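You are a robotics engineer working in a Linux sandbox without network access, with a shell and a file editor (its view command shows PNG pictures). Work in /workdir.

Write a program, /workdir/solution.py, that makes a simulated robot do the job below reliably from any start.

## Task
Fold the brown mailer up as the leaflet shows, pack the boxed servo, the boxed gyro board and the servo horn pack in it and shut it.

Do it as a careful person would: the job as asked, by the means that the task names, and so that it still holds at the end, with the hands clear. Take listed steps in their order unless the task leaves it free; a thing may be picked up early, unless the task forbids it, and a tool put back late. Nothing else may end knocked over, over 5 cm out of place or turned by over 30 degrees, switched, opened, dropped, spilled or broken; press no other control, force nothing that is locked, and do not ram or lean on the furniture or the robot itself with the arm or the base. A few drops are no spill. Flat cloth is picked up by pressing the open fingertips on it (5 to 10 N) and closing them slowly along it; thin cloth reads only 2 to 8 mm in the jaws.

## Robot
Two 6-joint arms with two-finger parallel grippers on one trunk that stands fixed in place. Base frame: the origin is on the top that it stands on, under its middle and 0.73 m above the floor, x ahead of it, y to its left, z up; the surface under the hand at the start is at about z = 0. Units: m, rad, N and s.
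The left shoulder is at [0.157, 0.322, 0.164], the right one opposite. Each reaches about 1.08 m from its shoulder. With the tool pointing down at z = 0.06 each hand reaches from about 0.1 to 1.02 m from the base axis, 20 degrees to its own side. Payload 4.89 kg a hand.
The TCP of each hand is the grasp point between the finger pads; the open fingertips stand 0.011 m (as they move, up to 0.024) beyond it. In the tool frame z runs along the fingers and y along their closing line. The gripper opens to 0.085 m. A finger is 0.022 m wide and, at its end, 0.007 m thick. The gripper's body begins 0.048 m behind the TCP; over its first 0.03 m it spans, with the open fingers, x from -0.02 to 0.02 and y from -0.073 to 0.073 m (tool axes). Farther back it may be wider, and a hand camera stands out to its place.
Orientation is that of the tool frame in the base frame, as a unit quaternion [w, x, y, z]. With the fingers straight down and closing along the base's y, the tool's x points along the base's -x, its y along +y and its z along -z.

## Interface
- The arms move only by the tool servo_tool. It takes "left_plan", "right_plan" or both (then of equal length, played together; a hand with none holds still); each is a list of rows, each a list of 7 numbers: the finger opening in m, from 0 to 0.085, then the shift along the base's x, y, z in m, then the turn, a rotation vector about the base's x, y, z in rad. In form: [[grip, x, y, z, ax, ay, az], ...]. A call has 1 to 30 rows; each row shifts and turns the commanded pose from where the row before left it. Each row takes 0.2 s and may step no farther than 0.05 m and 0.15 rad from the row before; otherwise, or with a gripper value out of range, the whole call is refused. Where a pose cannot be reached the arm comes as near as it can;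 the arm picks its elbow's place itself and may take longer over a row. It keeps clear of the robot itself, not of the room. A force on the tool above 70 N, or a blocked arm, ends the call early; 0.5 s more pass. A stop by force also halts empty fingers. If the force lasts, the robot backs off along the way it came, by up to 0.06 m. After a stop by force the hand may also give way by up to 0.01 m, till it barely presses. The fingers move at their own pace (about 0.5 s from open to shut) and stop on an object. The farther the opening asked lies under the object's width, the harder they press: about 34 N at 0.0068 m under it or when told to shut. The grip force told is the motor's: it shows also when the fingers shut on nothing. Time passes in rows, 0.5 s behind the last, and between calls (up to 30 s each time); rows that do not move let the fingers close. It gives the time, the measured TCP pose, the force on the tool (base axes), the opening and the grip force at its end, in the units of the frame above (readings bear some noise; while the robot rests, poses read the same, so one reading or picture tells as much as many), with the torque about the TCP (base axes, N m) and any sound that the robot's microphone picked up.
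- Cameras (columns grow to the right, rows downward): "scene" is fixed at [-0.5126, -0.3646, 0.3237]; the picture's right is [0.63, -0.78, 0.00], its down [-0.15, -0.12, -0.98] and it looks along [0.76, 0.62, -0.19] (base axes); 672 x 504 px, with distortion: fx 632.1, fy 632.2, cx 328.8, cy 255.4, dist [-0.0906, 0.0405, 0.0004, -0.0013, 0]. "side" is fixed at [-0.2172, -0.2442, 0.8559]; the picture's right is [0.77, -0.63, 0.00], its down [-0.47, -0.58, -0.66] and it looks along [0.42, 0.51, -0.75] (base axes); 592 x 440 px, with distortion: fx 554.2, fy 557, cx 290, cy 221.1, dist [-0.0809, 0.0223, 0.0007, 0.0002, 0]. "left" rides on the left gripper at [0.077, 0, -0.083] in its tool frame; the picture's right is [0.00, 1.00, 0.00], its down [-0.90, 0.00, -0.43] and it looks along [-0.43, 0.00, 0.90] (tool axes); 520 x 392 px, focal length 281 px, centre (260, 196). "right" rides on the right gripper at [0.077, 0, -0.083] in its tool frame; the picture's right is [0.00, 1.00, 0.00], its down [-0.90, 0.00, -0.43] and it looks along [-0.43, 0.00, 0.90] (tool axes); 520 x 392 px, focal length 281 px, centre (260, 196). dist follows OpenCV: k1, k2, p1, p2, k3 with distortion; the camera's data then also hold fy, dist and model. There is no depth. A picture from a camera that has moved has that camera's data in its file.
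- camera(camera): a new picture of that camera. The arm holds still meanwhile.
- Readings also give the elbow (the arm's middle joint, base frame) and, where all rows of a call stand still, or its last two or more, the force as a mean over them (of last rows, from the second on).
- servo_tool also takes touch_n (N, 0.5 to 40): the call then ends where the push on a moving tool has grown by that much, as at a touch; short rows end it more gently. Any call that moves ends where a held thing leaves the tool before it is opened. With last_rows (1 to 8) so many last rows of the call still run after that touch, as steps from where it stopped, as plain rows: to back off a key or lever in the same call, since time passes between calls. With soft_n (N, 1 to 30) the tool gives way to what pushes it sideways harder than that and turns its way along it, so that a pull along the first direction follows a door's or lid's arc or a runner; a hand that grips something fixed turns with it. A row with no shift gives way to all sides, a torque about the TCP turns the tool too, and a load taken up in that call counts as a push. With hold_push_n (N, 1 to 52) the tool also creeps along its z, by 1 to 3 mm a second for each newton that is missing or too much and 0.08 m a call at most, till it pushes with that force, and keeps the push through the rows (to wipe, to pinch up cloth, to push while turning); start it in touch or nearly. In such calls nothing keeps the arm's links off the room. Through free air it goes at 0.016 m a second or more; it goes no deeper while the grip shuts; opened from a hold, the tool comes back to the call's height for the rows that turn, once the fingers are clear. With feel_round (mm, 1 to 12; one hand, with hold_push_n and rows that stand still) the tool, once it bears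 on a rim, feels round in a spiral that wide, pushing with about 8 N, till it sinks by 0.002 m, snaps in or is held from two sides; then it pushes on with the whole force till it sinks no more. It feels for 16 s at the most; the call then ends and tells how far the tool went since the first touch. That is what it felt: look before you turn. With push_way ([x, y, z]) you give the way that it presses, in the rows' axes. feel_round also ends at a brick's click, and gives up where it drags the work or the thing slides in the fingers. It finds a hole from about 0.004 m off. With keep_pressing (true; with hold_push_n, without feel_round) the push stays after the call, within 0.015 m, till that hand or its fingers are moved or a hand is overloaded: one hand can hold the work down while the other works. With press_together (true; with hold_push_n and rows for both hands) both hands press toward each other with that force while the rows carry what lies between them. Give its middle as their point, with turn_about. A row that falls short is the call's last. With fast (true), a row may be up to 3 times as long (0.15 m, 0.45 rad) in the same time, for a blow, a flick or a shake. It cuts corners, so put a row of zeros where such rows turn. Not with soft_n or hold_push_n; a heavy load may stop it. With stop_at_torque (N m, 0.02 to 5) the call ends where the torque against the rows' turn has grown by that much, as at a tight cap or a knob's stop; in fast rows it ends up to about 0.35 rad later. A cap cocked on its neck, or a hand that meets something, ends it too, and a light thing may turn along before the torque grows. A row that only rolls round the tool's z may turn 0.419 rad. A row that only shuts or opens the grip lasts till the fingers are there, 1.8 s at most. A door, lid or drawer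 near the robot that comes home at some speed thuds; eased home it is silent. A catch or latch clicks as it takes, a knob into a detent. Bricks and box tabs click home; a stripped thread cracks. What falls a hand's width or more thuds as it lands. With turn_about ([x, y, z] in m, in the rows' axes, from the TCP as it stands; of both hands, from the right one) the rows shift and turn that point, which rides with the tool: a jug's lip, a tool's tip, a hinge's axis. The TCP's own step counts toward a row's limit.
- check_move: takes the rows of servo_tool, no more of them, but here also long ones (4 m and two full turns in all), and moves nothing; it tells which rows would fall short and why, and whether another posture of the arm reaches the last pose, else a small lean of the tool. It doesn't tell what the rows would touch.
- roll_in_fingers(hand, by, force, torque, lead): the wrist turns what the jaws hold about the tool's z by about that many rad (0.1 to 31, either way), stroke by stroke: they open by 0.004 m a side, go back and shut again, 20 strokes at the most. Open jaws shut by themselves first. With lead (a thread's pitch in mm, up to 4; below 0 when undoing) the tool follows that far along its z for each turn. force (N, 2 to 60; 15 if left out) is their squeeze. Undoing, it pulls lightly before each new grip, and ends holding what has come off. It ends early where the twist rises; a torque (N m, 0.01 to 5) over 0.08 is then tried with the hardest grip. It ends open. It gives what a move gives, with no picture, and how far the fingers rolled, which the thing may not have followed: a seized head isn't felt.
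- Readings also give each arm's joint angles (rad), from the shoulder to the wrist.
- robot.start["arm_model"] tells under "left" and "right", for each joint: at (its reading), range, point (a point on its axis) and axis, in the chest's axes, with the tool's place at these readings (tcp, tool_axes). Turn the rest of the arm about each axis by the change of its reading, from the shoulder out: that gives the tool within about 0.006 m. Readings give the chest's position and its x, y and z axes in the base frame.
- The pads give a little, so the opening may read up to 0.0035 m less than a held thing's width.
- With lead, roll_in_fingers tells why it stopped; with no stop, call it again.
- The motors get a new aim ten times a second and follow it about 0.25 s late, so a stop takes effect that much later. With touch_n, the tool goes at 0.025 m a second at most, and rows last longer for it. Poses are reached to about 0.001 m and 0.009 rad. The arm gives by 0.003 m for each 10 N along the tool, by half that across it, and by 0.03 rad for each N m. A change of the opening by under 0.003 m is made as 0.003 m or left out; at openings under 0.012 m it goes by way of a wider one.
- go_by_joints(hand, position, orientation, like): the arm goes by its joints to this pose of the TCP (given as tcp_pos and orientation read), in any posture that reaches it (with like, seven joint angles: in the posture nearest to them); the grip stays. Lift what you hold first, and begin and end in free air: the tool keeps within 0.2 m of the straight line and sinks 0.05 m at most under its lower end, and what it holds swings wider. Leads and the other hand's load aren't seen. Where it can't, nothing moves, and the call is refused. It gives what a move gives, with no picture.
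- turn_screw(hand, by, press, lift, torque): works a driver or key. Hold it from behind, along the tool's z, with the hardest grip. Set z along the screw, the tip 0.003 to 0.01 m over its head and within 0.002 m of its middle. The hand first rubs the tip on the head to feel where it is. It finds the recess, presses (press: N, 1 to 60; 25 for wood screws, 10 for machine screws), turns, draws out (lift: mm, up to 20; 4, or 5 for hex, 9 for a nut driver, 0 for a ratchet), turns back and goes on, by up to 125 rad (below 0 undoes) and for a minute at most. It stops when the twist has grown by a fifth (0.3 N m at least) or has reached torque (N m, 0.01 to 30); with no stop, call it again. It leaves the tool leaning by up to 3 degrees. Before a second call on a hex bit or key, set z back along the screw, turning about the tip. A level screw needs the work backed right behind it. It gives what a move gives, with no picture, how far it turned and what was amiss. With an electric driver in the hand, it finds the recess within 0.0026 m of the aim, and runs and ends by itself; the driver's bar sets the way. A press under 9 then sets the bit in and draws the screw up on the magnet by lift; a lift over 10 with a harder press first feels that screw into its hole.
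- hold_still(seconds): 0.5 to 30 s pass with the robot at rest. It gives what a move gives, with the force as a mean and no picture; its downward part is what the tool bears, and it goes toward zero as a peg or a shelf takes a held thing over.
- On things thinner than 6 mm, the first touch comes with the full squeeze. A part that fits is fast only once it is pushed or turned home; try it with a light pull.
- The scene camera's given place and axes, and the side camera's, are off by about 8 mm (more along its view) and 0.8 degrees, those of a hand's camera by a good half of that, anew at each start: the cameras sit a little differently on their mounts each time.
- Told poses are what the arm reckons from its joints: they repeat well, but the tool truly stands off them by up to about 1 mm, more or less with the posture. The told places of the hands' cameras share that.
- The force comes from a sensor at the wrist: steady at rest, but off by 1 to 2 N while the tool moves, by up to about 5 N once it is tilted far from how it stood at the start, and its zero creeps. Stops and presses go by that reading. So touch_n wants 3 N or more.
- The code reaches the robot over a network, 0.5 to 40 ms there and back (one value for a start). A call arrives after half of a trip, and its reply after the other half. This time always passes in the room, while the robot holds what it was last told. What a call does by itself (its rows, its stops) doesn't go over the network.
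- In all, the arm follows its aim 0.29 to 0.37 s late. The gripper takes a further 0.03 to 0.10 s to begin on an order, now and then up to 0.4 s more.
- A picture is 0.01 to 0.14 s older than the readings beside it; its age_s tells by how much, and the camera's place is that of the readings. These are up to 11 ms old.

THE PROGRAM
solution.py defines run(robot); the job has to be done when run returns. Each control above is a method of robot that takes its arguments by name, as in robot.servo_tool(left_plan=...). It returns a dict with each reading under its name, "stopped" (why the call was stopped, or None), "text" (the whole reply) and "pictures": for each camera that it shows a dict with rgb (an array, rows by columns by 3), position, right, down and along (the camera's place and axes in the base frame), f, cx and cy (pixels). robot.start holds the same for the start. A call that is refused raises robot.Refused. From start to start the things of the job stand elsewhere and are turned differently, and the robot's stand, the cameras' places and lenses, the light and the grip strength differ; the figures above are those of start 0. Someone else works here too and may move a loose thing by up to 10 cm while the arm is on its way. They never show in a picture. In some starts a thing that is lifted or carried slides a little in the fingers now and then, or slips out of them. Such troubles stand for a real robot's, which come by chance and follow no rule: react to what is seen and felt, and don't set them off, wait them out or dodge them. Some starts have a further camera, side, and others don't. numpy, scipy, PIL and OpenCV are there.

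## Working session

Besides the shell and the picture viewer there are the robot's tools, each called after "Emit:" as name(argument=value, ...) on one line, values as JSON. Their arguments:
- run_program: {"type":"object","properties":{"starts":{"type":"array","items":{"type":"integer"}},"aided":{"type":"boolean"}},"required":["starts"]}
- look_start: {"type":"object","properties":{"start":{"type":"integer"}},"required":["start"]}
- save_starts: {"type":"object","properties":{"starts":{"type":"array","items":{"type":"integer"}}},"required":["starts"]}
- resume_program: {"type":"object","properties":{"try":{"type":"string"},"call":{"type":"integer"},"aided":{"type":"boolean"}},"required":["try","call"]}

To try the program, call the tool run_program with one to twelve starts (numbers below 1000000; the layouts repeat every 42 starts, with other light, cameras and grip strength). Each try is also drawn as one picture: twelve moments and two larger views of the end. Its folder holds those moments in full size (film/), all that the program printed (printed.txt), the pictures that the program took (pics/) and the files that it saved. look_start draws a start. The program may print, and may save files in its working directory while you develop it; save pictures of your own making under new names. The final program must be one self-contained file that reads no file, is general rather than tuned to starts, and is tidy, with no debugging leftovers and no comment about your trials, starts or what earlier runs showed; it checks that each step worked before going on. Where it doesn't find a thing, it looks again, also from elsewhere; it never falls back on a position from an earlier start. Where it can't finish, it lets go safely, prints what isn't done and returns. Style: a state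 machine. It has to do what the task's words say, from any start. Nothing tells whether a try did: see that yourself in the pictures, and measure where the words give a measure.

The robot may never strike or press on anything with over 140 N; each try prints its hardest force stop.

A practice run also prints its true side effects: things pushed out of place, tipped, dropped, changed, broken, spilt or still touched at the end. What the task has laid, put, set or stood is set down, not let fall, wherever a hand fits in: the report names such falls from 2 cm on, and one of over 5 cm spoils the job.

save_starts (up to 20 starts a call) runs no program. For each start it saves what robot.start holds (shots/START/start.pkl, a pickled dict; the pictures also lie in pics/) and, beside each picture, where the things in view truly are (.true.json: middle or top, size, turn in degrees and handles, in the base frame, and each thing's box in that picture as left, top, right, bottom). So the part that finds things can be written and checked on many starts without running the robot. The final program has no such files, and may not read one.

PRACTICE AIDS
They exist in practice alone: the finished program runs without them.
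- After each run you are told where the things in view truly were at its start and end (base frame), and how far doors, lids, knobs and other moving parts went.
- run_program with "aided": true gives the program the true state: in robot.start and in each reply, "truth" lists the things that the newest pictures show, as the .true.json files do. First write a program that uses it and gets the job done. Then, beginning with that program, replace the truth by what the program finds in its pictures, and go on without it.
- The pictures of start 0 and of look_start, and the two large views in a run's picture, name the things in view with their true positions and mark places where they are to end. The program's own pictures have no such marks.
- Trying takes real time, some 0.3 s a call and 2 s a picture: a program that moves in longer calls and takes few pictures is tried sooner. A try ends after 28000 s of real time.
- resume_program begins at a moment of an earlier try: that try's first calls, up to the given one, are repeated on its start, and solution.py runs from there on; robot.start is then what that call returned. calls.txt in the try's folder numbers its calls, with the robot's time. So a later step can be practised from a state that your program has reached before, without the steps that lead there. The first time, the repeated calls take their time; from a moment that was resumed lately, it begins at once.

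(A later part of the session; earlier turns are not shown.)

```bash
cd /workdir && cat parts/p4_fit.py parts/p5_pictures.py parts/p6_room.py
```

```text
# ---------------------------------------------------------------- fitting strokes to the arms

LEAST_ROOM, STATION_ROOM, AMPLE_ROOM = 0.0, 0.006, 0.014
Fit = namedtuple("Fit", "room hand stroke hold rest")


def upstanding(cloud):
    return np.vstack([cloud[cloud[:, 2] > 0.008], FAR_AWAY])


@lru_cache(maxsize=2000)
def card_tree(folds, without):
    return cKDTree(upstanding(card_dots(dict(folds), without) * MM))


def card_room(mailer, folds, shape, without=()):
    """The room between balls and the panels that stand up."""
    placed = np.column_stack([mailer.local(shape[:, :3]) * MM, shape[:, 3]])
    return clearance(card_tree(tuple((name, round(angle)) for name, angle in folds.items()), without), placed)


def shared_room(mailer, hold, holder, worker, least):
    """The smallest room of a holding arm while the other one goes through its bodies."""
    room = AMPLE_ROOM
    for neighbour, folds in worker[len(worker) // 2:] + worker[:len(worker) // 2]:
        room = min(room, *holder.gaps_to(neighbour).values(), card_room(mailer, folds, holder.arm) - 0.012,
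                   card_room(mailer, folds, holder.hand, hold.touches) + 0.008)
        if room < least:
            return -1.0
    return room


def best_rest(hand, bodies):
    """(room, number) of the posture in which an arm best waits while the other one goes through these bodies."""
    rooms = []
    for waiting in RESTING[hand]:
        rooms.append(min(AMPLE_ROOM, *(value for body in bodies for value in body.gaps_to(waiting).values())))
        if rooms[-1] == AMPLE_ROOM:
            break
    return max(rooms), int(np.argmax(rooms))


def low_balls(shape, height):
    return shape[shape[:, 2] - shape[:, 3] < height]


class Operation:
    """Strokes that do one thing in different ways, the holds that may go with them and the hands that may work."""

    def __init__(self, strokes, holds=(), hands=HANDS):
        self.strokes, self.holds, self.hands = strokes, holds, hands

    @cached_property
    def card(self):
        """All places that the card passes through, in the mailer's frame."""
        return thinned(np.vstack([card_dots(folds) for _, _, folds in self.strokes[0].samples]), 12.0)

    @cached_property
    def result(self):
        return thinned(card_dots(self.strokes[0].samples[-1][2]), 12.0)


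def footprint(frame, fit, card=np.zeros((0, 3))):
    """The places low over the table that the hands and the card pass through."""
    keys = fit.stroke.samples + (fit.hold.samples if fit.hold else [])
    hands = [low_balls(place_hand(frame.place(pose), opening), 0.03)[:, :3] for pose, opening, _ in keys]
    return np.vstack(hands + [frame.world(card[card[:, 2] < 30])])


# ---------------------------------------------------------------- planning on the table

BASE_CORNERS = lifted(PANELS["base"][3], 0.0)
FEET = [foot_of(hand)[:2] for hand in HANDS]
FLAT_CARD = thinned(card_dots({}), 12.0)
STATION_STEP = np.array([0.04, 0.04, 15 * DEG])
BETWEEN_ARMS = (0.27, -0.05)
CARRY_WEIGHT = np.array([1.0, 1.0, 0.25])


class Scene:
    """The table, what stands on it, the mailer and the parts that are not packed."""

    def __init__(self, bounds, obstacles, mailer):
        self.low, self.high = bounds
        self.obstacles, self.things = obstacles, cKDTree(obstacles)
        self.mailer = mailer
        self.parts = {}

    def cloud(self, without=None):
        parts = [part.cloud() for name, part in self.parts.items() if name != without]
        return np.vstack([self.obstacles, self.mailer.cloud(), *parts])

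    def inset(self, points):
        """How far all the points lie within the table's rim."""
        flat = np.atleast_2d(points)[:, :2]
        return min((flat - self.low).min(initial=1.0), (self.high - flat).min(initial=1.0))

    def card_gaps(self, mailer, card, lasting):
        """The room of the card's points beyond the margins to keep; where they last, the shoulders must swing past."""
        card, lasting = mailer.world(card), mailer.world(lasting)
        raised, tall = upstanding(card), np.vstack([lasting[lasting[:, 2] > 0.09], FAR_AWAY])
        return {"base on the table": self.inset(mailer.world(BASE_CORNERS)),
                "card to things": min(0.05, self.things.query(card, distance_upper_bound=0.05)[0].min()) - 0.018,
                "card to pole": (cdist(raised, POLE[:, :3]) - POLE[:, 3]).min() - 0.015,
                "card to feet": cdist(raised[:, :2], FEET).min() - 0.095,
                "card to shoulders": (cdist(tall, SWINGING[:, :3]) - SWINGING[:, 3]).min() - 0.015}

    def bodies_along(self, frame, hand, stroke, things, least):
        """The arm's smallest room along a stroke and its (body, folds) there, or no bodies if that is under least."""
        chain = []
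        for pose, opening, folds in stroke.samples:
            joints = solve_joints(hand, frame.place(pose))
            if joints is None or (chain and np.abs(joints - chain[-1][0]).max() > 0.9):
                return -1.0, []
            chain.append((joints, opening, folds))
        room, bodies = AMPLE_ROOM, []
        for joints, opening, folds in chain:
            body = Body(hand, joints, opening)
            room = min(room, *body.gaps().values(), clearance(things, body.whole) - 0.012,
                       card_room(frame, folds, body.arm) - 0.012, self.inset(low_balls(body.hand, 0.008)))
            if room < least:
                return -1.0, []
            bodies.append((body, folds))
        return room, bodies

    def fit_arms(self, frame, operation, least, enough=AMPLE_ROOM, things=None):
        """The hand, stroke and hold with the most room, or None; the first with enough room ends the search."""
        best, things = None, things or self.things
        for hand in sorted(operation.hands, key=lambda name: np.linalg.norm(frame.centre - foot_of(name))):
            holders = {}
            for stroke in operation.strokes:
                own, worker = self.bodies_along(frame, hand, stroke, things, least)
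                for hold in (operation.holds or [None]) if worker else ():
                    rest = 0
                    if hold is None:
                        room, rest = best_rest(other(hand), [body for body, _ in worker[::-2]])
                    else:
                        if hold not in holders:
                            holders[hold] = self.bodies_along(frame, other(hand), hold, things, least)
                        room, bodies = holders[hold]
                        if min(room, own) >= least:
                            room = min(room, shared_room(frame, hold, bodies[-1][0], worker, least))
                    if min(room, own) >= least:
                        best = Fit(min(room, own), hand, stroke, hold, rest)
                        least = best.room + 0.002
                        if least > enough:
                            return best
        return best

    def fit(self, mailer, operation, least=LEAST_ROOM, enough=AMPLE_ROOM):
        if min(self.card_gaps(mailer, operation.card, operation.result).values()) < least - STATION_ROOM:
            return None
        return self.fit_arms(mailer, operation, least, enough)

    def fit_grasp(self, part, strokes, hands=HANDS):
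        things = cKDTree(upstanding(self.cloud(without=part.name)), balanced_tree=False, compact_nodes=False)
        return self.fit_arms(part, Operation(strokes, hands=hands), LEAST_ROOM, things=things)

    def stations(self, operations, near, leeway):
        """Distinct places of the mailer that suit all operations: near ones and those with leeway first."""
        @lru_cache(maxsize=None)
        def suits(cell):
            return all(self.fit(mailer_at(cell), operation, STATION_ROOM, STATION_ROOM) for operation in operations)

        def mailer_at(cell):
            x, y, yaw = cell * STATION_STEP
            return Mailer((x, y), yaw, self.mailer.folds)

        cells = itertools.product(range(4, 14), range(-12, 11), range(24))
        queue = sorted((near.apart(mailer_at(cell)), False, cell) for cell in cells)
        given = []
        while queue:
            cost, proven, cell = heapq.heappop(queue)
            if any(mailer_at(cell).apart(station) < 0.07 for station in given):
                continue
            if proven:
                given.append(mailer_at(cell))
                yield given[-1]
            elif suits(cell):
                failing = sum(not suits(tuple(cell + way)) for way in np.vstack([np.eye(3, dtype=int), -np.eye(3, dtype=int)]))
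                heapq.heappush(queue, (cost + leeway * failing, True, cell))

    def plan_carry(self, mailer, station):
        """A fit for the pinch by which the mailer can be slid to the station, and its places on the way; or None."""
        folds = mailer.folds
        card = thinned(card_dots(folds), 12.0)
        turning = wrap(station.yaw - mailer.yaw)
        start = np.array([*mailer.centre[:2], mailer.yaw])
        grips = []
        for stroke, hand in itertools.product(carrying_strokes(folds), HANDS):
            ends = [self.bodies_along(place, hand, stroke, self.things, LEAST_ROOM)[1] for place in (mailer, station)]
            if all(ends):
                room, rest = best_rest(other(hand), [body for end in ends for body, _ in end])
                if room >= LEAST_ROOM:
                    grips.append(Fit(room, hand, stroke, None, rest))

        def gaps(state):
            trial = Mailer(state[:2], state[2], folds)
            joints = solve_joints(fit.hand, trial.place(fit.stroke.parts["hold"][0][0]))
            if joints is None:
                return {"reach": -1.0}
            body = Body(fit.hand, joints, CARD * MM)
            return {**self.card_gaps(trial, card, card), **body.gaps(), **body.gaps_to(RESTING[other(fit.hand)][fit.rest]),
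                    "things": clearance(self.things, body.whole) - 0.012, "card": card_room(trial, folds, body.arm) - 0.012}

        for rounds in (0, 250):
            for way in (turning, turning - 2 * np.pi * np.sign(turning)):
                goal = np.array([*station.centre[:2], mailer.yaw + way])
                low, high = np.minimum(start, goal) - [0.1, 0.15, 0.5], np.maximum(start, goal) + [0.1, 0.15, 0.5]
                for fit in grips if abs(way) < 4.2 else ():
                    path = plan_path(gaps, start, goal, CARRY_WEIGHT, low, high, rounds)
                    if path:
                        return fit, [Mailer(state[:2], state[2], folds)
                                     for a, b in zip(path, path[1:]) for state in line(a, b, CARRY_WEIGHT, 0.02)[1:]]
        return None

    def plan_pushes(self, station, suits, tries=2500):
        """Pushes that slide the flat blank to a place near the station that suits: each a (fit, its places); or None."""
        allowed = {name: min(0.0, value - 0.002) for name, value in self.card_gaps(self.mailer, FLAT_CARD, FLAT_CARD).items()}
        queue, order, seen = [], itertools.count(), set()

        @lru_cache(maxsize=None)
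        def touching(blank, spot, inward):
            return [(hand, style) for style in PUSH_STYLES for hand in HANDS
                    if self.bodies_along(blank, hand, pushing(spot, inward, style), self.things, 0.002)[1]]

        def branch(blank, plan):
            for (spot, inward), veer, length in itertools.product(PUSH_SPOTS, (0, -20, 20), (30, 70, 120)):
                end = slid(blank, spot, inward + veer, length)
                cost = 0.035 * len(plan) + 0.0003 * abs(veer) + end.apart(station)
                heapq.heappush(queue, (cost, next(order), blank, plan, end, (spot, inward, veer, length)))

        branch(self.mailer, [])
        while queue and tries:
            _, _, blank, plan, end, (spot, inward, veer, length) = heapq.heappop(queue)
            cell = tuple(np.round([*end.centre[:2] / 0.02, end.yaw / 0.12]))
            if cell in seen:
                continue
            tries -= 1
            places = [slid(blank, spot, inward + veer, way) for way in steps(0, length, 25)[1:]]
            if any(value < allowed[name] for place in places for name, value in self.card_gaps(place, FLAT_CARD, FLAT_CARD).items()):
                continue
            fits = (self.fit_arms(blank, Operation([pushing(spot, inward, style, veer, length)], hands=(hand,)), 0.002)
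                    for hand, style in touching(blank, spot, inward))
            fit = next(filter(None, fits), None)
            if fit:
                seen.add(cell)
                plan = plan + [(fit, [blank, *places])]
                if end.apart(station) < 0.03 and suits(end):
                    return plan
                branch(end, plan)
        return None

    def free_place(self, part, hand, stroke, busy):
        """A place out of the busy ones and far from the work where this grasp can set a part down, and its fit; or None."""
        taken = cKDTree(np.vstack([busy, self.cloud(without=part.name), POLE[:4, :3]])[:, :2])
        spots = [np.array([x, y]) for x in np.arange(0.16, 0.56, 0.04) for y in np.arange(-0.72, 0.7, 0.04)]
        spots = [spot for spot in spots if self.inset(spot) > 0.06 and taken.query(spot)[0] > 0.085]
        spots.sort(key=lambda spot: 0.25 * np.linalg.norm(spot - part.centre[:2]) - min(0.6, np.linalg.norm(spot - (0.25, -0.05))))
        for spot, angle in itertools.product(spots, (0, 45, -45, 90, -90, 135, -135, 180)):
            place = Part(part.name, spot, part.yaw + angle * DEG)
            fit = self.fit_grasp(place, [stroke], (hand,))
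            if fit and self.fit_grasp(place, packing_grasps(part.name), (hand,)):
                return place, fit
        return None

    def plan_parking(self, part, busy):
        """A grasp of a part, a free place for it and the fit there; or None."""
        for hand in sorted(HANDS, key=lambda name: np.linalg.norm(part.centre - foot_of(name))):
            grasp = self.fit_grasp(part, any_grasps(part.name), (hand,))
            parking = grasp and self.free_place(part, hand, grasp.stroke, busy)
            if parking:
                return grasp, *parking
        return None


# ---------------------------------------------------------------- pictures

SIGHT_LINE = unit([-0.24, 0, 0.97])
FIELD_OF_VIEW = np.array([0.88, 0.66])
CARD_WARMTH = 0.48
MOUNT_SPREAD = np.array([0.003, 0.003, 0.004, 0.006, 0.006, 0.006])


def camera_pose(pose):
    return pose[0] + pose[1] @ CAMERA_PLACE, pose[1] @ CAMERA_AXES


def unblocked(eye, points, shapes):
    """Which points can be seen from the eye past all the balls."""
    centres = (shapes[:, :3] - eye).astype(np.float32)
    apart = np.linalg.norm(centres, axis=1) > shapes[:, 3] + 0.025
    centres, radii = centres[apart], shapes[apart, 3] + 0.003
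    far = np.linalg.norm(points - eye, axis=1, keepdims=True).astype(np.float32)
    toward = ((points - eye) / far).astype(np.float32) @ centres.T
    along = np.clip(toward, 0, far)
    return np.all(along * (along - 2 * toward) > (radii ** 2 - (centres ** 2).sum(1)).astype(np.float32), axis=1)


def in_view(camera, points, shapes):
    seen = (points - camera[0]) @ camera[1]
    return np.all(np.abs(seen[:, :2]) < FIELD_OF_VIEW * seen[:, 2:], axis=1) & unblocked(camera[0], points, shapes)


def view_poses(target, distance, slants):
    """TCP poses that aim the hand's camera at a target, from each (tilt, bearing) in degrees."""
    for tilt, bearing in slants:
        back = np.cos(tilt * DEG) * UP + np.sin(tilt * DEG) * heading(bearing * DEG)
        for side in range(0, 360, 20):
            upright = tool_axes(side * DEG)
            axis = np.cross(upright @ SIGHT_LINE, -back)
            axes = turn(axis / np.sinc(np.arcsin(np.linalg.norm(axis)) / np.pi)) @ upright
            yield target + distance * back - axes @ CAMERA_PLACE, axes


class Picture:
    """A hand camera's picture, with the parts that the robot itself hides."""

    def __init__(self, hand, data, shapes):
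        self.hand = hand
        self.rgb = np.asarray(data["rgb"])
        self.told = np.array(data["position"]), np.column_stack([data["right"], data["down"], data["along"]])
        self.focal, self.middle = data["f"], np.array([data["cx"], data["cy"]]) - 0.5
        self.mount(np.zeros(6))
        self.shade = np.log(cv2.GaussianBlur(self.rgb.astype(np.float32), (0, 0), 0.7) + 6)
        self.grey = self.shade.mean(2)
        rows, columns = self.rgb.shape[:2]
        self.pixels = np.dstack(np.meshgrid(np.arange(columns), np.arange(rows))).astype(np.float32)
        coarse = self.eye + 2 * self.rays(self.pixels[2::4, 2::4])
        clear = unblocked(self.eye, coarse.reshape(-1, 3), shapes).reshape(coarse.shape[:2]).astype(np.uint8)
        self.clear = cv2.erode(cv2.resize(clear, (columns, rows), interpolation=cv2.INTER_NEAREST), np.ones((9, 9)))

    def mount(self, error):
        """Sets how far the camera sits off its told place and axes."""
        self.eye, self.axes = self.told[0] + self.told[1] @ error[:3], self.told[1] @ turn(error[3:])

    def balance(self, grey):
        """Sets how warm and how green each pixel is beside the table's grey."""
        red, green, blue = np.moveaxis(self.shade - grey, 2, 0)
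        self.warm, self.green = np.float32(red - blue), np.float32(green - (red + blue) / 2)
        self.card = self.warm / CARD_WARMTH
        self.votes = np.clip(4 * self.card - 2, -1, 1) * self.clear

    def project(self, points):
        seen = (np.asarray(points) - self.eye) @ self.axes
        return np.where(seen[..., 2:] > 0.02, self.middle + self.focal * seen[..., :2] / seen[..., 2:], -999.0)

    def rays(self, pixels):
        flat = (np.asarray(pixels, float) - self.middle) / self.focal
        return np.concatenate([flat, np.ones_like(flat[..., :1])], -1) @ self.axes.T

    def ground(self, pixels, height=0.0):
        rays = self.rays(pixels)
        return self.eye + rays * (height - self.eye[2]) / np.minimum(rays[..., 2:], -1e-3)

    def shows(self, pixels):
        return sample(self.clear, pixels, cv2.INTER_NEAREST) > 0


def sample(image, pixels, way=cv2.INTER_LINEAR):
    """The image's values at an array of pixels; zero beyond its rim."""
    pixels = np.asarray(pixels, np.float32)
    rows = pixels.reshape(-1, pixels.shape[-2] if pixels.ndim > 2 else 1, 2)
    values = cv2.remap(image, rows, None, way, borderMode=cv2.BORDER_CONSTANT)
    return values.reshape(pixels.shape[:-1] + image.shape[2:])


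# ---------------------------------------------------------------- the table and what stands on it

FLOOR_WARMTH = 0.14
TABLE_BACK = -0.05
GRAIN = 0.02


def table_grey(pictures):
    """The table's colour in these pictures of one camera: the least warm of the common colours before the robot."""
    shades = []
    for picture in pictures:
        spots = picture.ground(picture.pixels[::4, ::4])
        near = (np.abs(spots[..., 0] - 0.18) < 0.16) & (np.abs(spots[..., 1]) < 0.48) & (picture.clear[::4, ::4] > 0)
        shades.append(picture.shade[::4, ::4][near])
    shades = np.vstack(shades)
    shades -= shades.mean(1, keepdims=True)
    warmth = shades[:, 0] - shades[:, 2]
    return np.median(shades[np.abs(warmth - np.percentile(warmth, 15)) < 0.12], axis=0)


def table_bounds(pictures, mailer):
    """The corners of the table top, within the arms' room: it ends where the warmer floor shows."""
    xs, ys = (np.arange(low, high, 0.005) for low, high in zip(ROOM_LOW, ROOM_HIGH))
    grid = np.dstack([*np.meshgrid(xs, ys, indexing="ij"), np.zeros((len(xs), len(ys)))])
    floor, seen = np.zeros(grid.shape[:2]), np.zeros(grid.shape[:2])
    for picture in pictures:
        pixels = picture.project(grid)
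        shown = picture.shows(pixels) & (sample(cv2.dilate(Model(mailer).silhouette(picture), np.ones((9, 9))), pixels) == 0)
        floor += shown * (sample(cv2.GaussianBlur(picture.warm, (0, 0), 1), pixels) > FLOOR_WARMTH)
        seen += shown

    def ends(places, floor, seen, middle):
        gone = (seen.sum(1) > 15) & (floor.sum(1) > 0.6 * seen.sum(1))
        return max([places[0], *places[gone & (places < -middle)]]), min([places[-1], *places[gone & (places > middle)]])

    back, front = ends(xs - 0.12, floor[:, np.abs(ys) < 0.45], seen[:, np.abs(ys) < 0.45], 0.15)
    rows = (xs > 0.05) & (xs < min(front + 0.1, 0.35))
    right, left = ends(ys, floor[rows].T, seen[rows].T, 0.45)
    return np.array([max(back + 0.12, TABLE_BACK), right]), np.array([front + 0.12, left])


def texture(picture):
    return picture.grey - cv2.GaussianBlur(picture.grey, (0, 0), 2.5)


def standing_points(first, second):
    """Points on things that stand up from the table, from two pictures taken a little apart."""
    here, there = texture(first), texture(second)
    corners = np.float32([[100, 100], [400, 100], [400, 300], [100, 300]])

    def mean(image):
        return cv2.blur(image, (11, 11))

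    def likeness(height):
        warp = cv2.getPerspectiveTransform(np.float32(second.project(first.ground(corners, height))), corners)
        moved, clear = (cv2.warpPerspective(image, warp, here.shape[::-1]) for image in (there, second.clear))
        both = cv2.erode(first.clear * clear, np.ones((11, 11)))
        return both * mean(here * moved) / np.sqrt((mean(here ** 2) + GRAIN ** 2) * (mean(moved ** 2) + GRAIN ** 2))

    heights = first.eye[2] * (1 - 1 / np.arange(0.92, 2.3, 0.025))
    scores = np.array([likeness(height) for height in heights])
    best, top = scores.argmax(0), scores.max(0)
    rival = np.where(np.abs(np.arange(len(heights))[:, None, None] - best) > 3, scores, 0).max(0)
    standing = (top > 0.7) & (top > rival + 0.15) & (heights[best] > 0.035) & (best < len(heights) - 1)
    return first.ground(first.pixels[standing], heights[best[standing], None])


def obstacle_cloud(points):
    """Thins the points out, drops strays, and carries each down to the table; low ones get a skirt."""
    cells, counts = np.unique(np.round(points / 0.015), axis=0, return_counts=True)
    cells = cells[counts >= 8] * 0.015
    if len(cells):
        cells = cells[cKDTree(cells).query_ball_point(cells, 0.04, return_length=True) >= 8]
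    columns = [cells * [1, 1, share] for share in np.linspace(0, 1, 14)]
    skirts = [cells[cells[:, 2] < 0.05] * [1, 1, 0] + 0.022 * heading(angle) for angle in np.arange(8) * np.pi / 4]
    return thinned(np.vstack(columns + skirts + [FAR_AWAY]), 0.0075)


# ---------------------------------------------------------------- finding the parts

BEARINGS = np.array([heading(angle)[:2] for angle in np.arange(24) * np.pi / 12])
INSIDE = lifted(list(itertools.product(range(-81, 82, 3), range(-51, 52, 3))), 20.0)


def part_colour(picture, name):
    """How strongly each pixel has this part's colour."""
    first_hue, last_hue = PARTS[name][1]
    strength, hue = cv2.cartToPolar(picture.warm, 3 * picture.green, angleInDegrees=True)
    return strength * ((hue > first_hue) & (hue < last_hue) & (picture.shade.max(2) > np.log(20)))


def lies_within(pictures, name, mailer):
    """Whether a patch of the part's colour shows on the mailer's floor."""
    spots, model, areas = mailer.world(INSIDE), Model(mailer), [0.0]
    for picture in pictures:
        pixels = picture.project(spots)
        coloured = sample(cv2.medianBlur(part_colour(picture, name), 3), pixels) > 0.25
        areas.append(9.0 * (coloured & picture.shows(pixels) & model.exposed(picture.eye, spots)).sum())
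    return max(areas) > 200


def find_parts(picture, name):
    """Every patch of this part's colour that has its shape, as (misfit in metres, part)."""
    size, strength = PARTS[name][0], part_colour(picture, name)
    count, labels = cv2.connectedComponents(np.uint8(strength > 0.17))
    scale = picture.focal / picture.eye[2]
    areas = np.bincount(labels[strength > 0.45], minlength=count) / scale ** 2
    found = []
    for label in np.flatnonzero((areas > 0.0002) & (areas < 0.008)):
        pixels = picture.pixels[labels == label]
        if picture.shows(pixels).mean() < 0.6 or pixels.min() < 2 or np.any(pixels > picture.pixels[-3, -3]):
            continue
        extent = (pixels @ BEARINGS.T).max(0)

        def misses(values):
            corners = picture.project(Part(name, values[:2], values[2]).cloud())
            return np.append((corners @ BEARINGS.T).max(0) + values[3] - extent, 2 * values[3])

        middle = picture.ground(pixels.mean(0), size[2] * MM)
        fit = min((least_squares(misses, [*middle[:2], yaw, 0.0], x_scale=[0.01, 0.01, 0.3, 3]) for yaw in (0, 0.8, 1.6, 2.4)),
                  key=lambda result: result.cost)
        far = np.linalg.norm(middle - picture.eye)
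        found.append((np.sqrt(np.mean(fit.fun ** 2)) * far / picture.focal, Part(name, fit.x[:2], fit.x[2])))
    return found
```

```bash
cd /workdir && cat parts/p7_find.py parts/p8_eyes.py
```

```text
# ---------------------------------------------------------------- finding the mailer

def rim_of(outline, step):
    """Points along a flat outline, and the outline's direction at each."""
    corners = np.array(outline, float)
    points, ways = [], []
    for a, b in zip(corners, np.roll(corners, -1, 0)):
        count = max(1, round(np.linalg.norm(b - a) / step))
        points.append(a + (np.arange(count)[:, None] + 0.5) / count * (b - a))
        ways.append(np.tile(unit(b - a), (count, 1)))
    return np.vstack(points), np.vstack(ways)


def crease_numbers():
    """For each rim point, the number of the panel on whose crease it lies; 0 on a cut edge."""
    numbers = np.zeros(len(RIM_DOTS), int)
    for number, (name, (parent, crease, way, outline)) in list(enumerate(PANELS.items()))[1:]:
        across = np.array([way[1], way[0]])
        ends = [np.dot(corner, across) for corner in outline if np.dot(np.subtract(corner, crease), way) == 0]
        numbers[np.isin(RIM_OWNERS, [number, NAMES.index(parent)]) & (np.abs((RIM_DOTS - crease) @ way) < 0.1)
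                & (RIM_DOTS @ across > min(ends)) & (RIM_DOTS @ across < max(ends))] = number
    return numbers


def panel_map():
    """Which panel lies at each square millimetre of the flat blank."""
    chart = np.full((2 * MAP_MIDDLE, 2 * MAP_MIDDLE), 255, np.uint8)
    for number, panel in enumerate(PANELS.values()):
        cv2.fillPoly(chart, [np.int32(np.round(panel[3])) + MAP_MIDDLE], number)
    return chart


def lineage(name):
    return [name] + lineage(PANELS[name][0]) if name else []


NAMES = list(PANELS)
MAP_MIDDLE = 300
RIMS = [rim_of(panel[3], 5.0) for panel in PANELS.values()]
RIM_DOTS, RIM_WAYS = (np.vstack(column) for column in zip(*RIMS))
RIM_OWNERS = np.repeat(np.arange(len(RIMS)), [len(points) for points, _ in RIMS])
RIM_CREASES = crease_numbers()
PANEL_MAP = panel_map()
CARRIED_BY = np.array([[name in lineage(panel) for name in NAMES] for panel in NAMES])
CREASE_DOTS = lifted([panel[1] for panel in PANELS.values()], CARD / 2)
CREASE_AXES = lifted([(way[1], -way[0]) for _, _, way, _ in PANELS.values()], 0.0)
Edges = namedtuple("Edges", "numbers depths pixels normals")


class Model:
    """The mailer's panels and their rims, in the base frame."""

    def __init__(self, mailer):
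        self.mailer = mailer
        axes, shifts = zip(*panel_frames(mailer.folds).values())
        self.axes, self.origins = mailer.axes @ np.array(axes), mailer.world(shifts)
        self.ways = np.einsum("nij,nj->ni", self.axes[RIM_OWNERS, :, :2], RIM_WAYS)

    def place(self, panels, flat_points):
        return self.origins[panels] + np.einsum("...ij,...j->...i", self.axes[panels], flat_points) * MM

    def rim(self, depths, numbers=slice(None)):
        """Rim points at some depth (mm) from the outer face."""
        return self.place(RIM_OWNERS[numbers], lifted(RIM_DOTS[numbers], depths))

    def slopes(self, points, numbers):
        """How rim points move with the mailer's x, y and yaw, and with each fold by the degree."""
        panels = np.arange(len(NAMES))
        hinges = np.einsum("nij,nj->ni", self.axes, CREASE_AXES) * DEG
        folding = np.cross(hinges, points[:, None] - self.place(panels, CREASE_DOTS)) * CARRIED_BY[RIM_OWNERS[numbers], :, None]
        sliding = np.broadcast_to(np.eye(3)[:2], (len(points), 2, 3))
        return np.concatenate([sliding, np.cross(UP, points - self.mailer.centre)[:, None], folding], axis=1)

    def exposed(self, eye, points):
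        """Which points no panel hides from the eye."""
        near = (points - self.origins[:, None]) @ self.axes / MM
        rays = (eye - points) / np.linalg.norm(eye - points, axis=1, keepdims=True) @ self.axes
        way = (CARD / 2 - near[..., 2]) / np.where(np.abs(rays[..., 2]) < 1e-6, 1e-6, rays[..., 2])
        cells = np.clip(np.round(near[..., :2] + way[..., None] * rays[..., :2]) + MAP_MIDDLE, 0, 2 * MAP_MIDDLE - 1).astype(int)
        return ~np.any((way > 3) & (PANEL_MAP[cells[..., 1], cells[..., 0]] == np.arange(len(NAMES))[:, None]), axis=0)

    def silhouette(self, picture):
        mask = np.zeros(picture.clear.shape, np.uint8)
        for number, panel in enumerate(PANELS.values()):
            pixels = picture.project(self.place(number, np.vstack([lifted(panel[3], depth) for depth in (0.0, CARD)])))
            if pixels.min() > -998:
                cv2.fillConvexPoly(mask, cv2.convexHull(np.int32(pixels * 16)), 1, shift=4)
        return mask

    def edges(self, picture):
        """The rim points that a picture shows against the background, and those that it shows against card."""
        outer, middle, inner = (picture.project(self.rim(depth)) for depth in (0.0, CARD / 2, CARD))
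        along = picture.project(self.rim(CARD / 2) + self.ways * MM) - middle
        length = np.linalg.norm(along, axis=1)
        normals = along[:, ::-1] * [1, -1] / np.maximum(length, 1e-6)[:, None]
        rays = self.rim(CARD / 2) - picture.eye
        facing = np.abs((rays * self.axes[RIM_OWNERS, :, 2]).sum(1)) > 0.14 * np.linalg.norm(rays, axis=1)
        usable = facing & (length > 0.4 * np.median(length)) & picture.shows(middle + 6 * normals) & picture.shows(middle - 6 * normals)
        covered, found = self.silhouette(picture), []
        for outward in (normals, -normals):
            deep = ((inner - outer) * outward).sum(1) > 0
            pixels = np.where(deep[:, None], inner, outer)
            probes = pixels[:, None] + outward[:, None] * np.array([2, 4, 7])[:, None]
            free = usable & np.all(sample(covered, probes, cv2.INTER_NEAREST) == 0, axis=1)
            found.append((np.flatnonzero(free), CARD * deep[free], pixels[free], outward[free]))
        outline = Edges(*(np.concatenate(column) for column in zip(*found)))
        bent = np.abs([self.mailer.folds[name] for name in NAMES])[RIM_CREASES] > 25
        usable &= ((RIM_CREASES == 0) | (bent & (RIM_CREASES == RIM_OWNERS))) & self.exposed(picture.eye, self.rim(CARD / 2))
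        usable[outline.numbers] = False
        return outline, Edges(np.flatnonzero(usable), np.full(usable.sum(), CARD / 2), middle[usable], normals[usable])


def profiles(image, edges, reach):
    """The image across each edge in steps of half a pixel, evened out along the edge."""
    across = edges.pixels[:, None] + edges.normals[:, None] * np.arange(-reach, reach + 0.1, 0.5)[:, None]
    along = edges.normals[:, None, ::-1] * [1, -1]
    return sum(sample(image, across + way * along) for way in (-1.5, 0, 1.5)) / 3


def outline_strength(picture, edges, reach):
    """How clearly the card's colour ends at each step across the edges; about 1 at a clear one."""
    card = profiles(picture.card, edges, reach + 2)
    return (card[:, :-8] + card[:, 2:-6] - card[:, 6:-2] - card[:, 8:]) / 1.2 * (card[:, :-8] > 0.4)


def inner_strength(picture, edges, reach):
    """How clearly a step in the shade or a dark line runs at each step across the edges; about 1 at a clear one."""
    grey = profiles(picture.grey, edges, reach + 2.5)
    step, line = grey[:, 2:-8] - grey[:, 8:-2], np.maximum(grey[:, :-10] + grey[:, 10:] - 2 * grey[:, 5:-5], 0)
    return np.hypot(step, 0.7 * line) / 0.2


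def match(strength, edges, reach):
    """The edges that were found within reach, at the pixels where they are."""
    offsets = np.arange(-reach - 1, reach + 1.1, 0.5)
    best = (strength * (1 - 0.3 * (offsets / reach) ** 2))[:, 2:-2].argmax(1) + 2
    window = best[:, None] + np.arange(-2, 3)
    near = np.take_along_axis(strength, window, 1)
    weights = np.maximum(near - 0.5 * near[:, 2:3], 1e-5)
    shifts = (weights * offsets[window]).sum(1) / weights.sum(1)
    found = edges._replace(pixels=edges.pixels + edges.normals * shifts[:, None])
    return Edges(*(column[near[:, 2] > 0.45] for column in found))


# How to find each kind of edge, and how much one point of it counts.
EDGE_KINDS = ((outline_strength, 0.08), (inner_strength, 0.02))
PLACE_SPREAD = (0.01, 0.01, 0.06)
Finding = namedtuple("Finding", "mailer agreement count mounts")


class Mounts:
    """What is known of how the hands' cameras sit: their errors, and how sure these are."""

    def __init__(self, errors=None, sureness=None):
        self.errors = np.zeros(12) if errors is None else errors
        self.sureness = np.diag(np.tile(MOUNT_SPREAD, 2) ** -2.0) if sureness is None else sureness

    def fix(self, pictures):
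        for picture in pictures:
            picture.mount(self.errors.reshape(2, 6)[HANDS.index(picture.hand)])


def edge_misses(picture, model, edges):
    """By how many pixels the model misses found edges, and how that changes with the model and the cameras' errors."""
    points = model.rim(edges.depths, edges.numbers)
    seen, pixels = (points - picture.eye) @ picture.axes, picture.project(points)
    pull = np.column_stack([edges.normals, -(edges.normals * seen[:, :2]).sum(1) / seen[:, 2]]) * picture.focal / seen[:, 2:]
    cameras = np.zeros((len(points), 2, 6))
    cameras[:, HANDS.index(picture.hand)] = np.hstack([-pull, np.cross(pull, seen)])
    slopes = np.einsum("npi,ni->np", model.slopes(points, edges.numbers), pull @ picture.axes.T)
    return ((pixels - edges.pixels) * edges.normals).sum(1), np.hstack([slopes, cameras.reshape(-1, 12)])


def fold_spread(folds, name):
    """By how many degrees a fold may be off: what lies on the table or is rolled shut hardly moves."""
    if any(is_rolled(folds, side) and name in boxed_in(side) for side in SIDES):
        return 1.5
    if abs(folds[name]) > 5:
        return 4.0
    return 1.0 if any(folds[member] > 10 for member in lineage(name)) else 0.3


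def fit_mailer(pictures, mailer, mounts, reaches=(14, 8, 4, 2.5)):
    """Moves the mailer, its folds and the cameras onto the edges in the pictures."""
    own = 3 + len(NAMES)
    spreads = np.array([*PLACE_SPREAD, *(fold_spread(mailer.folds, name) for name in NAMES)])
    firmness = block_diag(np.diag(spreads ** -2.0), mounts.sureness)
    start = np.array([*mailer.centre[:2], mailer.yaw, *(mailer.folds[name] for name in NAMES), *mounts.errors])

    def model_at(values):
        Mounts(values[own:]).fix(pictures)
        return Model(Mailer(values[:2], values[2], dict(zip(NAMES, values[3:own]))))

    values, model = start, model_at(start)
    for reach in reaches:
        sought, matches = 0, []
        for picture in pictures:
            for kind, edges in enumerate(model.edges(picture)[:1 + (reach < 5)]):
                sought += len(edges.numbers) * (kind == 0)
                if len(edges.numbers):
                    matches.append((picture, kind, match(EDGE_KINDS[kind][0](picture, edges, reach + 1), edges, reach)))
        for _ in range(3):
            sureness, pull, agreeing = firmness.copy(), firmness @ (start - values), 0
            for picture, kind, edges in matches:
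                misses, slopes = edge_misses(picture, model, edges)
                weighted = slopes.T * EDGE_KINDS[kind][1] / (1 + (misses / (0.3 * reach)) ** 2)
                sureness += weighted @ slopes
                pull -= weighted @ misses
                agreeing += (np.abs(misses) < 0.6 * reach).sum() * (kind == 0)
            values = values + np.linalg.solve(sureness, pull)
            model = model_at(values)
    learned = Mounts(values[own:], np.linalg.inv(np.linalg.inv(sureness)[own:, own:]))
    return Finding(model.mailer, agreeing / max(60, sought), sought, learned)


def support(pictures, mailer):
    """How well a shape of the mailer explains the card's colour and the edges in the pictures, in rim points."""
    model, total = Model(mailer), 0.0
    for picture in pictures:
        area = (np.linalg.norm(picture.eye - mailer.centre) / picture.focal / MM) ** 2
        total += area * cv2.mean(picture.votes * model.silhouette(picture))[0] * picture.votes.size / 150
        for (strength, _), edges in zip(EDGE_KINDS, model.edges(picture)):
            if len(edges.numbers):
                total += (np.clip(strength(picture, edges, 1).max(1), 0, 1) - 0.55).sum()
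    return total


def search_mailer(pictures, mailer, spread, turns):
    """The place within spread, and the turn among these, at which the mailer covers the most card colour."""
    body = mailer.local(mailer.cloud())[::9]
    hull = RIM_DOTS[::5]
    around = lifted(np.vstack([hull + 16 * heading(angle)[:2] for angle in np.arange(6) * np.pi / 3]), 0.0)
    around = around[cKDTree(mailer.local(mailer.cloud())[:, :2]).query(around[:, :2])[0] > 14][::2]
    shifts = lifted(np.dstack(np.meshgrid(*[np.arange(-spread, spread + 0.001, 0.01)] * 2)).reshape(-1, 2), 0.0)
    votes = [cv2.GaussianBlur(picture.votes, (0, 0), 2) for picture in pictures]
    best = (-np.inf, None)
    for angle in turns:
        trial = Mailer(mailer.centre, mailer.yaw + angle * DEG, mailer.folds)
        scores = sum(sign * sample(vote, picture.project(trial.world(points) + shifts[:, None])).mean(1)
                     for picture, vote in zip(pictures, votes) for points, sign in ((body, 1), (around, -0.5)))
        if scores.max() > best[0]:
            best = scores.max(), Mailer(trial.centre + shifts[scores.argmax()], trial.yaw, trial.folds)
    return best[1]


SPRUNG_ROLL = (43.0, 67.0)
CLEARLY_BETTER = 15.0


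def fold_choices(name):
    """The shapes that a fold may have come to; a side wall may be straight, or sprung open from a roll."""
    if name.endswith("outer"):
        shapes = [(outer, *rest) for outer in range(0, 91, 5) for rest in ((0.0, 0.0), SPRUNG_ROLL)] + [(90, 90, 90)]
        return [dict(zip(side_panels(name.split()[0]), map(float, shape))) for shape in shapes]
    if name == "lid":
        return [{"lid": lid, "flap": flap} for lid in np.arange(0.0, 91, 5) for flap in (0.0, 40.0, 90.0)]
    angles = np.arange(-20.0, 121, 2.5 if name == "back" else 5)
    return [] if name.endswith(("base", "top", "inner")) else [{name: angle} for angle in angles]


def measure_mailer(pictures, guesses, mounts, doubtful):
    """Finds the mailer's place and the doubtful folds; an angle far from the guessed one must fit clearly better."""
    def fitted(guess):
        finding = fit_mailer(pictures, guess, mounts)
        return support(pictures, finding.mailer), finding

    def settled():
        return Mailer(best.mailer.centre, best.mailer.yaw, guesses[0].folds | {name: best.mailer.folds[name] for name in measured})

    score, best = max(map(fitted, guesses), key=lambda pair: pair[0])
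    measured = set()
    for choices in filter(None, map(fold_choices, doubtful)):
        best.mounts.fix(pictures)
        choice = max(choices, key=lambda folds: support(pictures, settled().bent(folds)))
        if any(abs(angle - best.mailer.folds[name]) > 2.5 for name, angle in choice.items()):
            rival_score, rival = fitted(settled().bent(choice))
            if rival_score > score + CLEARLY_BETTER:
                score, best = rival_score, rival
        measured.update(choice)
    best.mounts.fix(pictures)
    return best._replace(mailer=settled())


# ---------------------------------------------------------------- looking

SURVEY = [("right", (0.24, -0.62)), ("right", (0.22, -0.2)), ("right", (0.48, -0.05)),
          ("left", (0.48, 0.33)), ("left", (0.24, 0.5)), ("left", (0.22, 0.12))]
SURVEY_HEIGHT, CLEAR_HEIGHT = 0.58, 0.35
FROM_ABOVE = [(0, 0), (9, 0), (9, 90), (9, 180), (9, 270)]
FROM_AROUND = [(25, bearing) for bearing in range(0, 360, 45)]
UNSEEN_ROOF = np.array([(x, y, 0.28) for x in np.arange(-0.3, 0.7, 0.04) for y in np.arange(-0.9, 0.9, 0.04) if not -0.2 < x < 0.42])
PATCH = lifted(list(itertools.product(np.linspace(-1, 1, 7), repeat=2)), 0.0)
PART_MISFIT = 0.006
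GOOD_FIT, FAIR_FIT = 0.72, 0.5


def from_aside(mailer, *bearings):
    return [(35, mailer.yaw / DEG + bearing + extra) for bearing in bearings for extra in (-20, 0, 20)]


class Eyes:
    """Takes pictures with the hands' cameras and chooses where from."""

    def __init__(self, arms):
        self.arms = arms
        self.mounts = Mounts()
        self.greys = {}

    def take(self, hand):
        data = self.arms.robot.camera(camera=hand)["pictures"][hand]
        picture = Picture(hand, data, np.vstack([self.arms.body(name).whole for name in HANDS] + [POLE]))
        self.mounts.fix([picture])
        if hand in self.greys:
            picture.balance(self.greys[hand])
        return picture

    def best_view(self, neighbours, points, distance, slants, cloud):
        """(share of the points in sight, hand, pose) of the best view by one of the hands, each beside its neighbour."""
        target = (points.min(0) + points.max(0)) / 2
        best = (-np.inf, 0.0, None, None)
        for hand, neighbour in neighbours.items():
            opening = self.arms.opening(hand)
            space = Surroundings(hand, opening, neighbour, cloud, 0.03)
            for pose in view_poses(target, distance, slants):
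                joints = solve_joints(hand, pose)
                if joints is None:
                    continue
                shapes = np.vstack([Body(hand, joints, opening).whole, neighbour.whole, POLE])
                share = in_view(camera_pose(pose), points, shapes).mean()
                score = share - 0.1 * np.linalg.norm((joints - self.arms.joints(hand)) * JOINT_WEIGHT)
                if score > best[0] and space.room(joints) > 0.005:
                    best = score, share, hand, pose
        return best[1:]

    def settle_colours(self, pictures):
        self.greys = {hand: table_grey([picture for picture in pictures if picture.hand == hand]) for hand in HANDS}
        for picture in pictures:
            picture.balance(self.greys[picture.hand])

    def measure(self, pictures, belief, doubtful=()):
        """The mailer as the pictures show it, or None; a good fit also tells how the cameras sit."""
        finding = measure_mailer(pictures, [belief], self.mounts, doubtful)
        if finding.agreement < GOOD_FIT:
            self.mounts.fix(pictures)
            guesses = [belief, search_mailer(pictures, belief, 0.12, range(-30, 31, 5))]
            finding = measure_mailer(pictures, guesses, self.mounts, [*doubtful, *loose_folds(belief.folds)])
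        if finding.agreement > GOOD_FIT:
            self.mounts = finding.mounts
        self.mounts.fix(pictures)
        return finding.mailer if finding.agreement > FAIR_FIT else None

    def find_blank(self, pictures):
        """The flat mailer in pictures of the whole table, or None."""
        spots = np.vstack([picture.ground(picture.pixels[::4, ::4])[(picture.card[::4, ::4] > 0.8) & (picture.clear[::4, ::4] > 0)]
                           for picture in pictures])
        spots = thinned(spots[(np.abs(spots[:, 0] - 0.25) < 0.3) & (np.abs(spots[:, 1]) < 0.9)], 0.01)
        for _ in range(3):
            if len(spots) < 100:
                break
            crowds = cKDTree(spots).query_ball_point(spots, 0.16, return_length=True)
            blank = self.measure(pictures, search_mailer(pictures, Mailer(spots[crowds.argmax()], 0), 0.14, range(0, 360, 6)))
            if blank:
                return blank
            spots = spots[np.linalg.norm(spots - spots[crowds.argmax()], axis=1) > 0.2]
        return None


def best_part(pictures, name, scene, near=None):
    """The best sighting of a part on the table in the pictures, or None."""
    found = [(misfit + (0.01 * np.linalg.norm(part.centre - near.centre) if near else 0), part)
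             for picture in pictures for misfit, part in find_parts(picture, name)
             if misfit < PART_MISFIT and scene.inset(part.centre) > -0.01]
    if not found:
        return None
    part = min(found, key=lambda sighting: sighting[0])[1]
    return Part(name, part.centre, near.yaw + wrap(2 * (part.yaw - near.yaw)) / 2) if near else part
```

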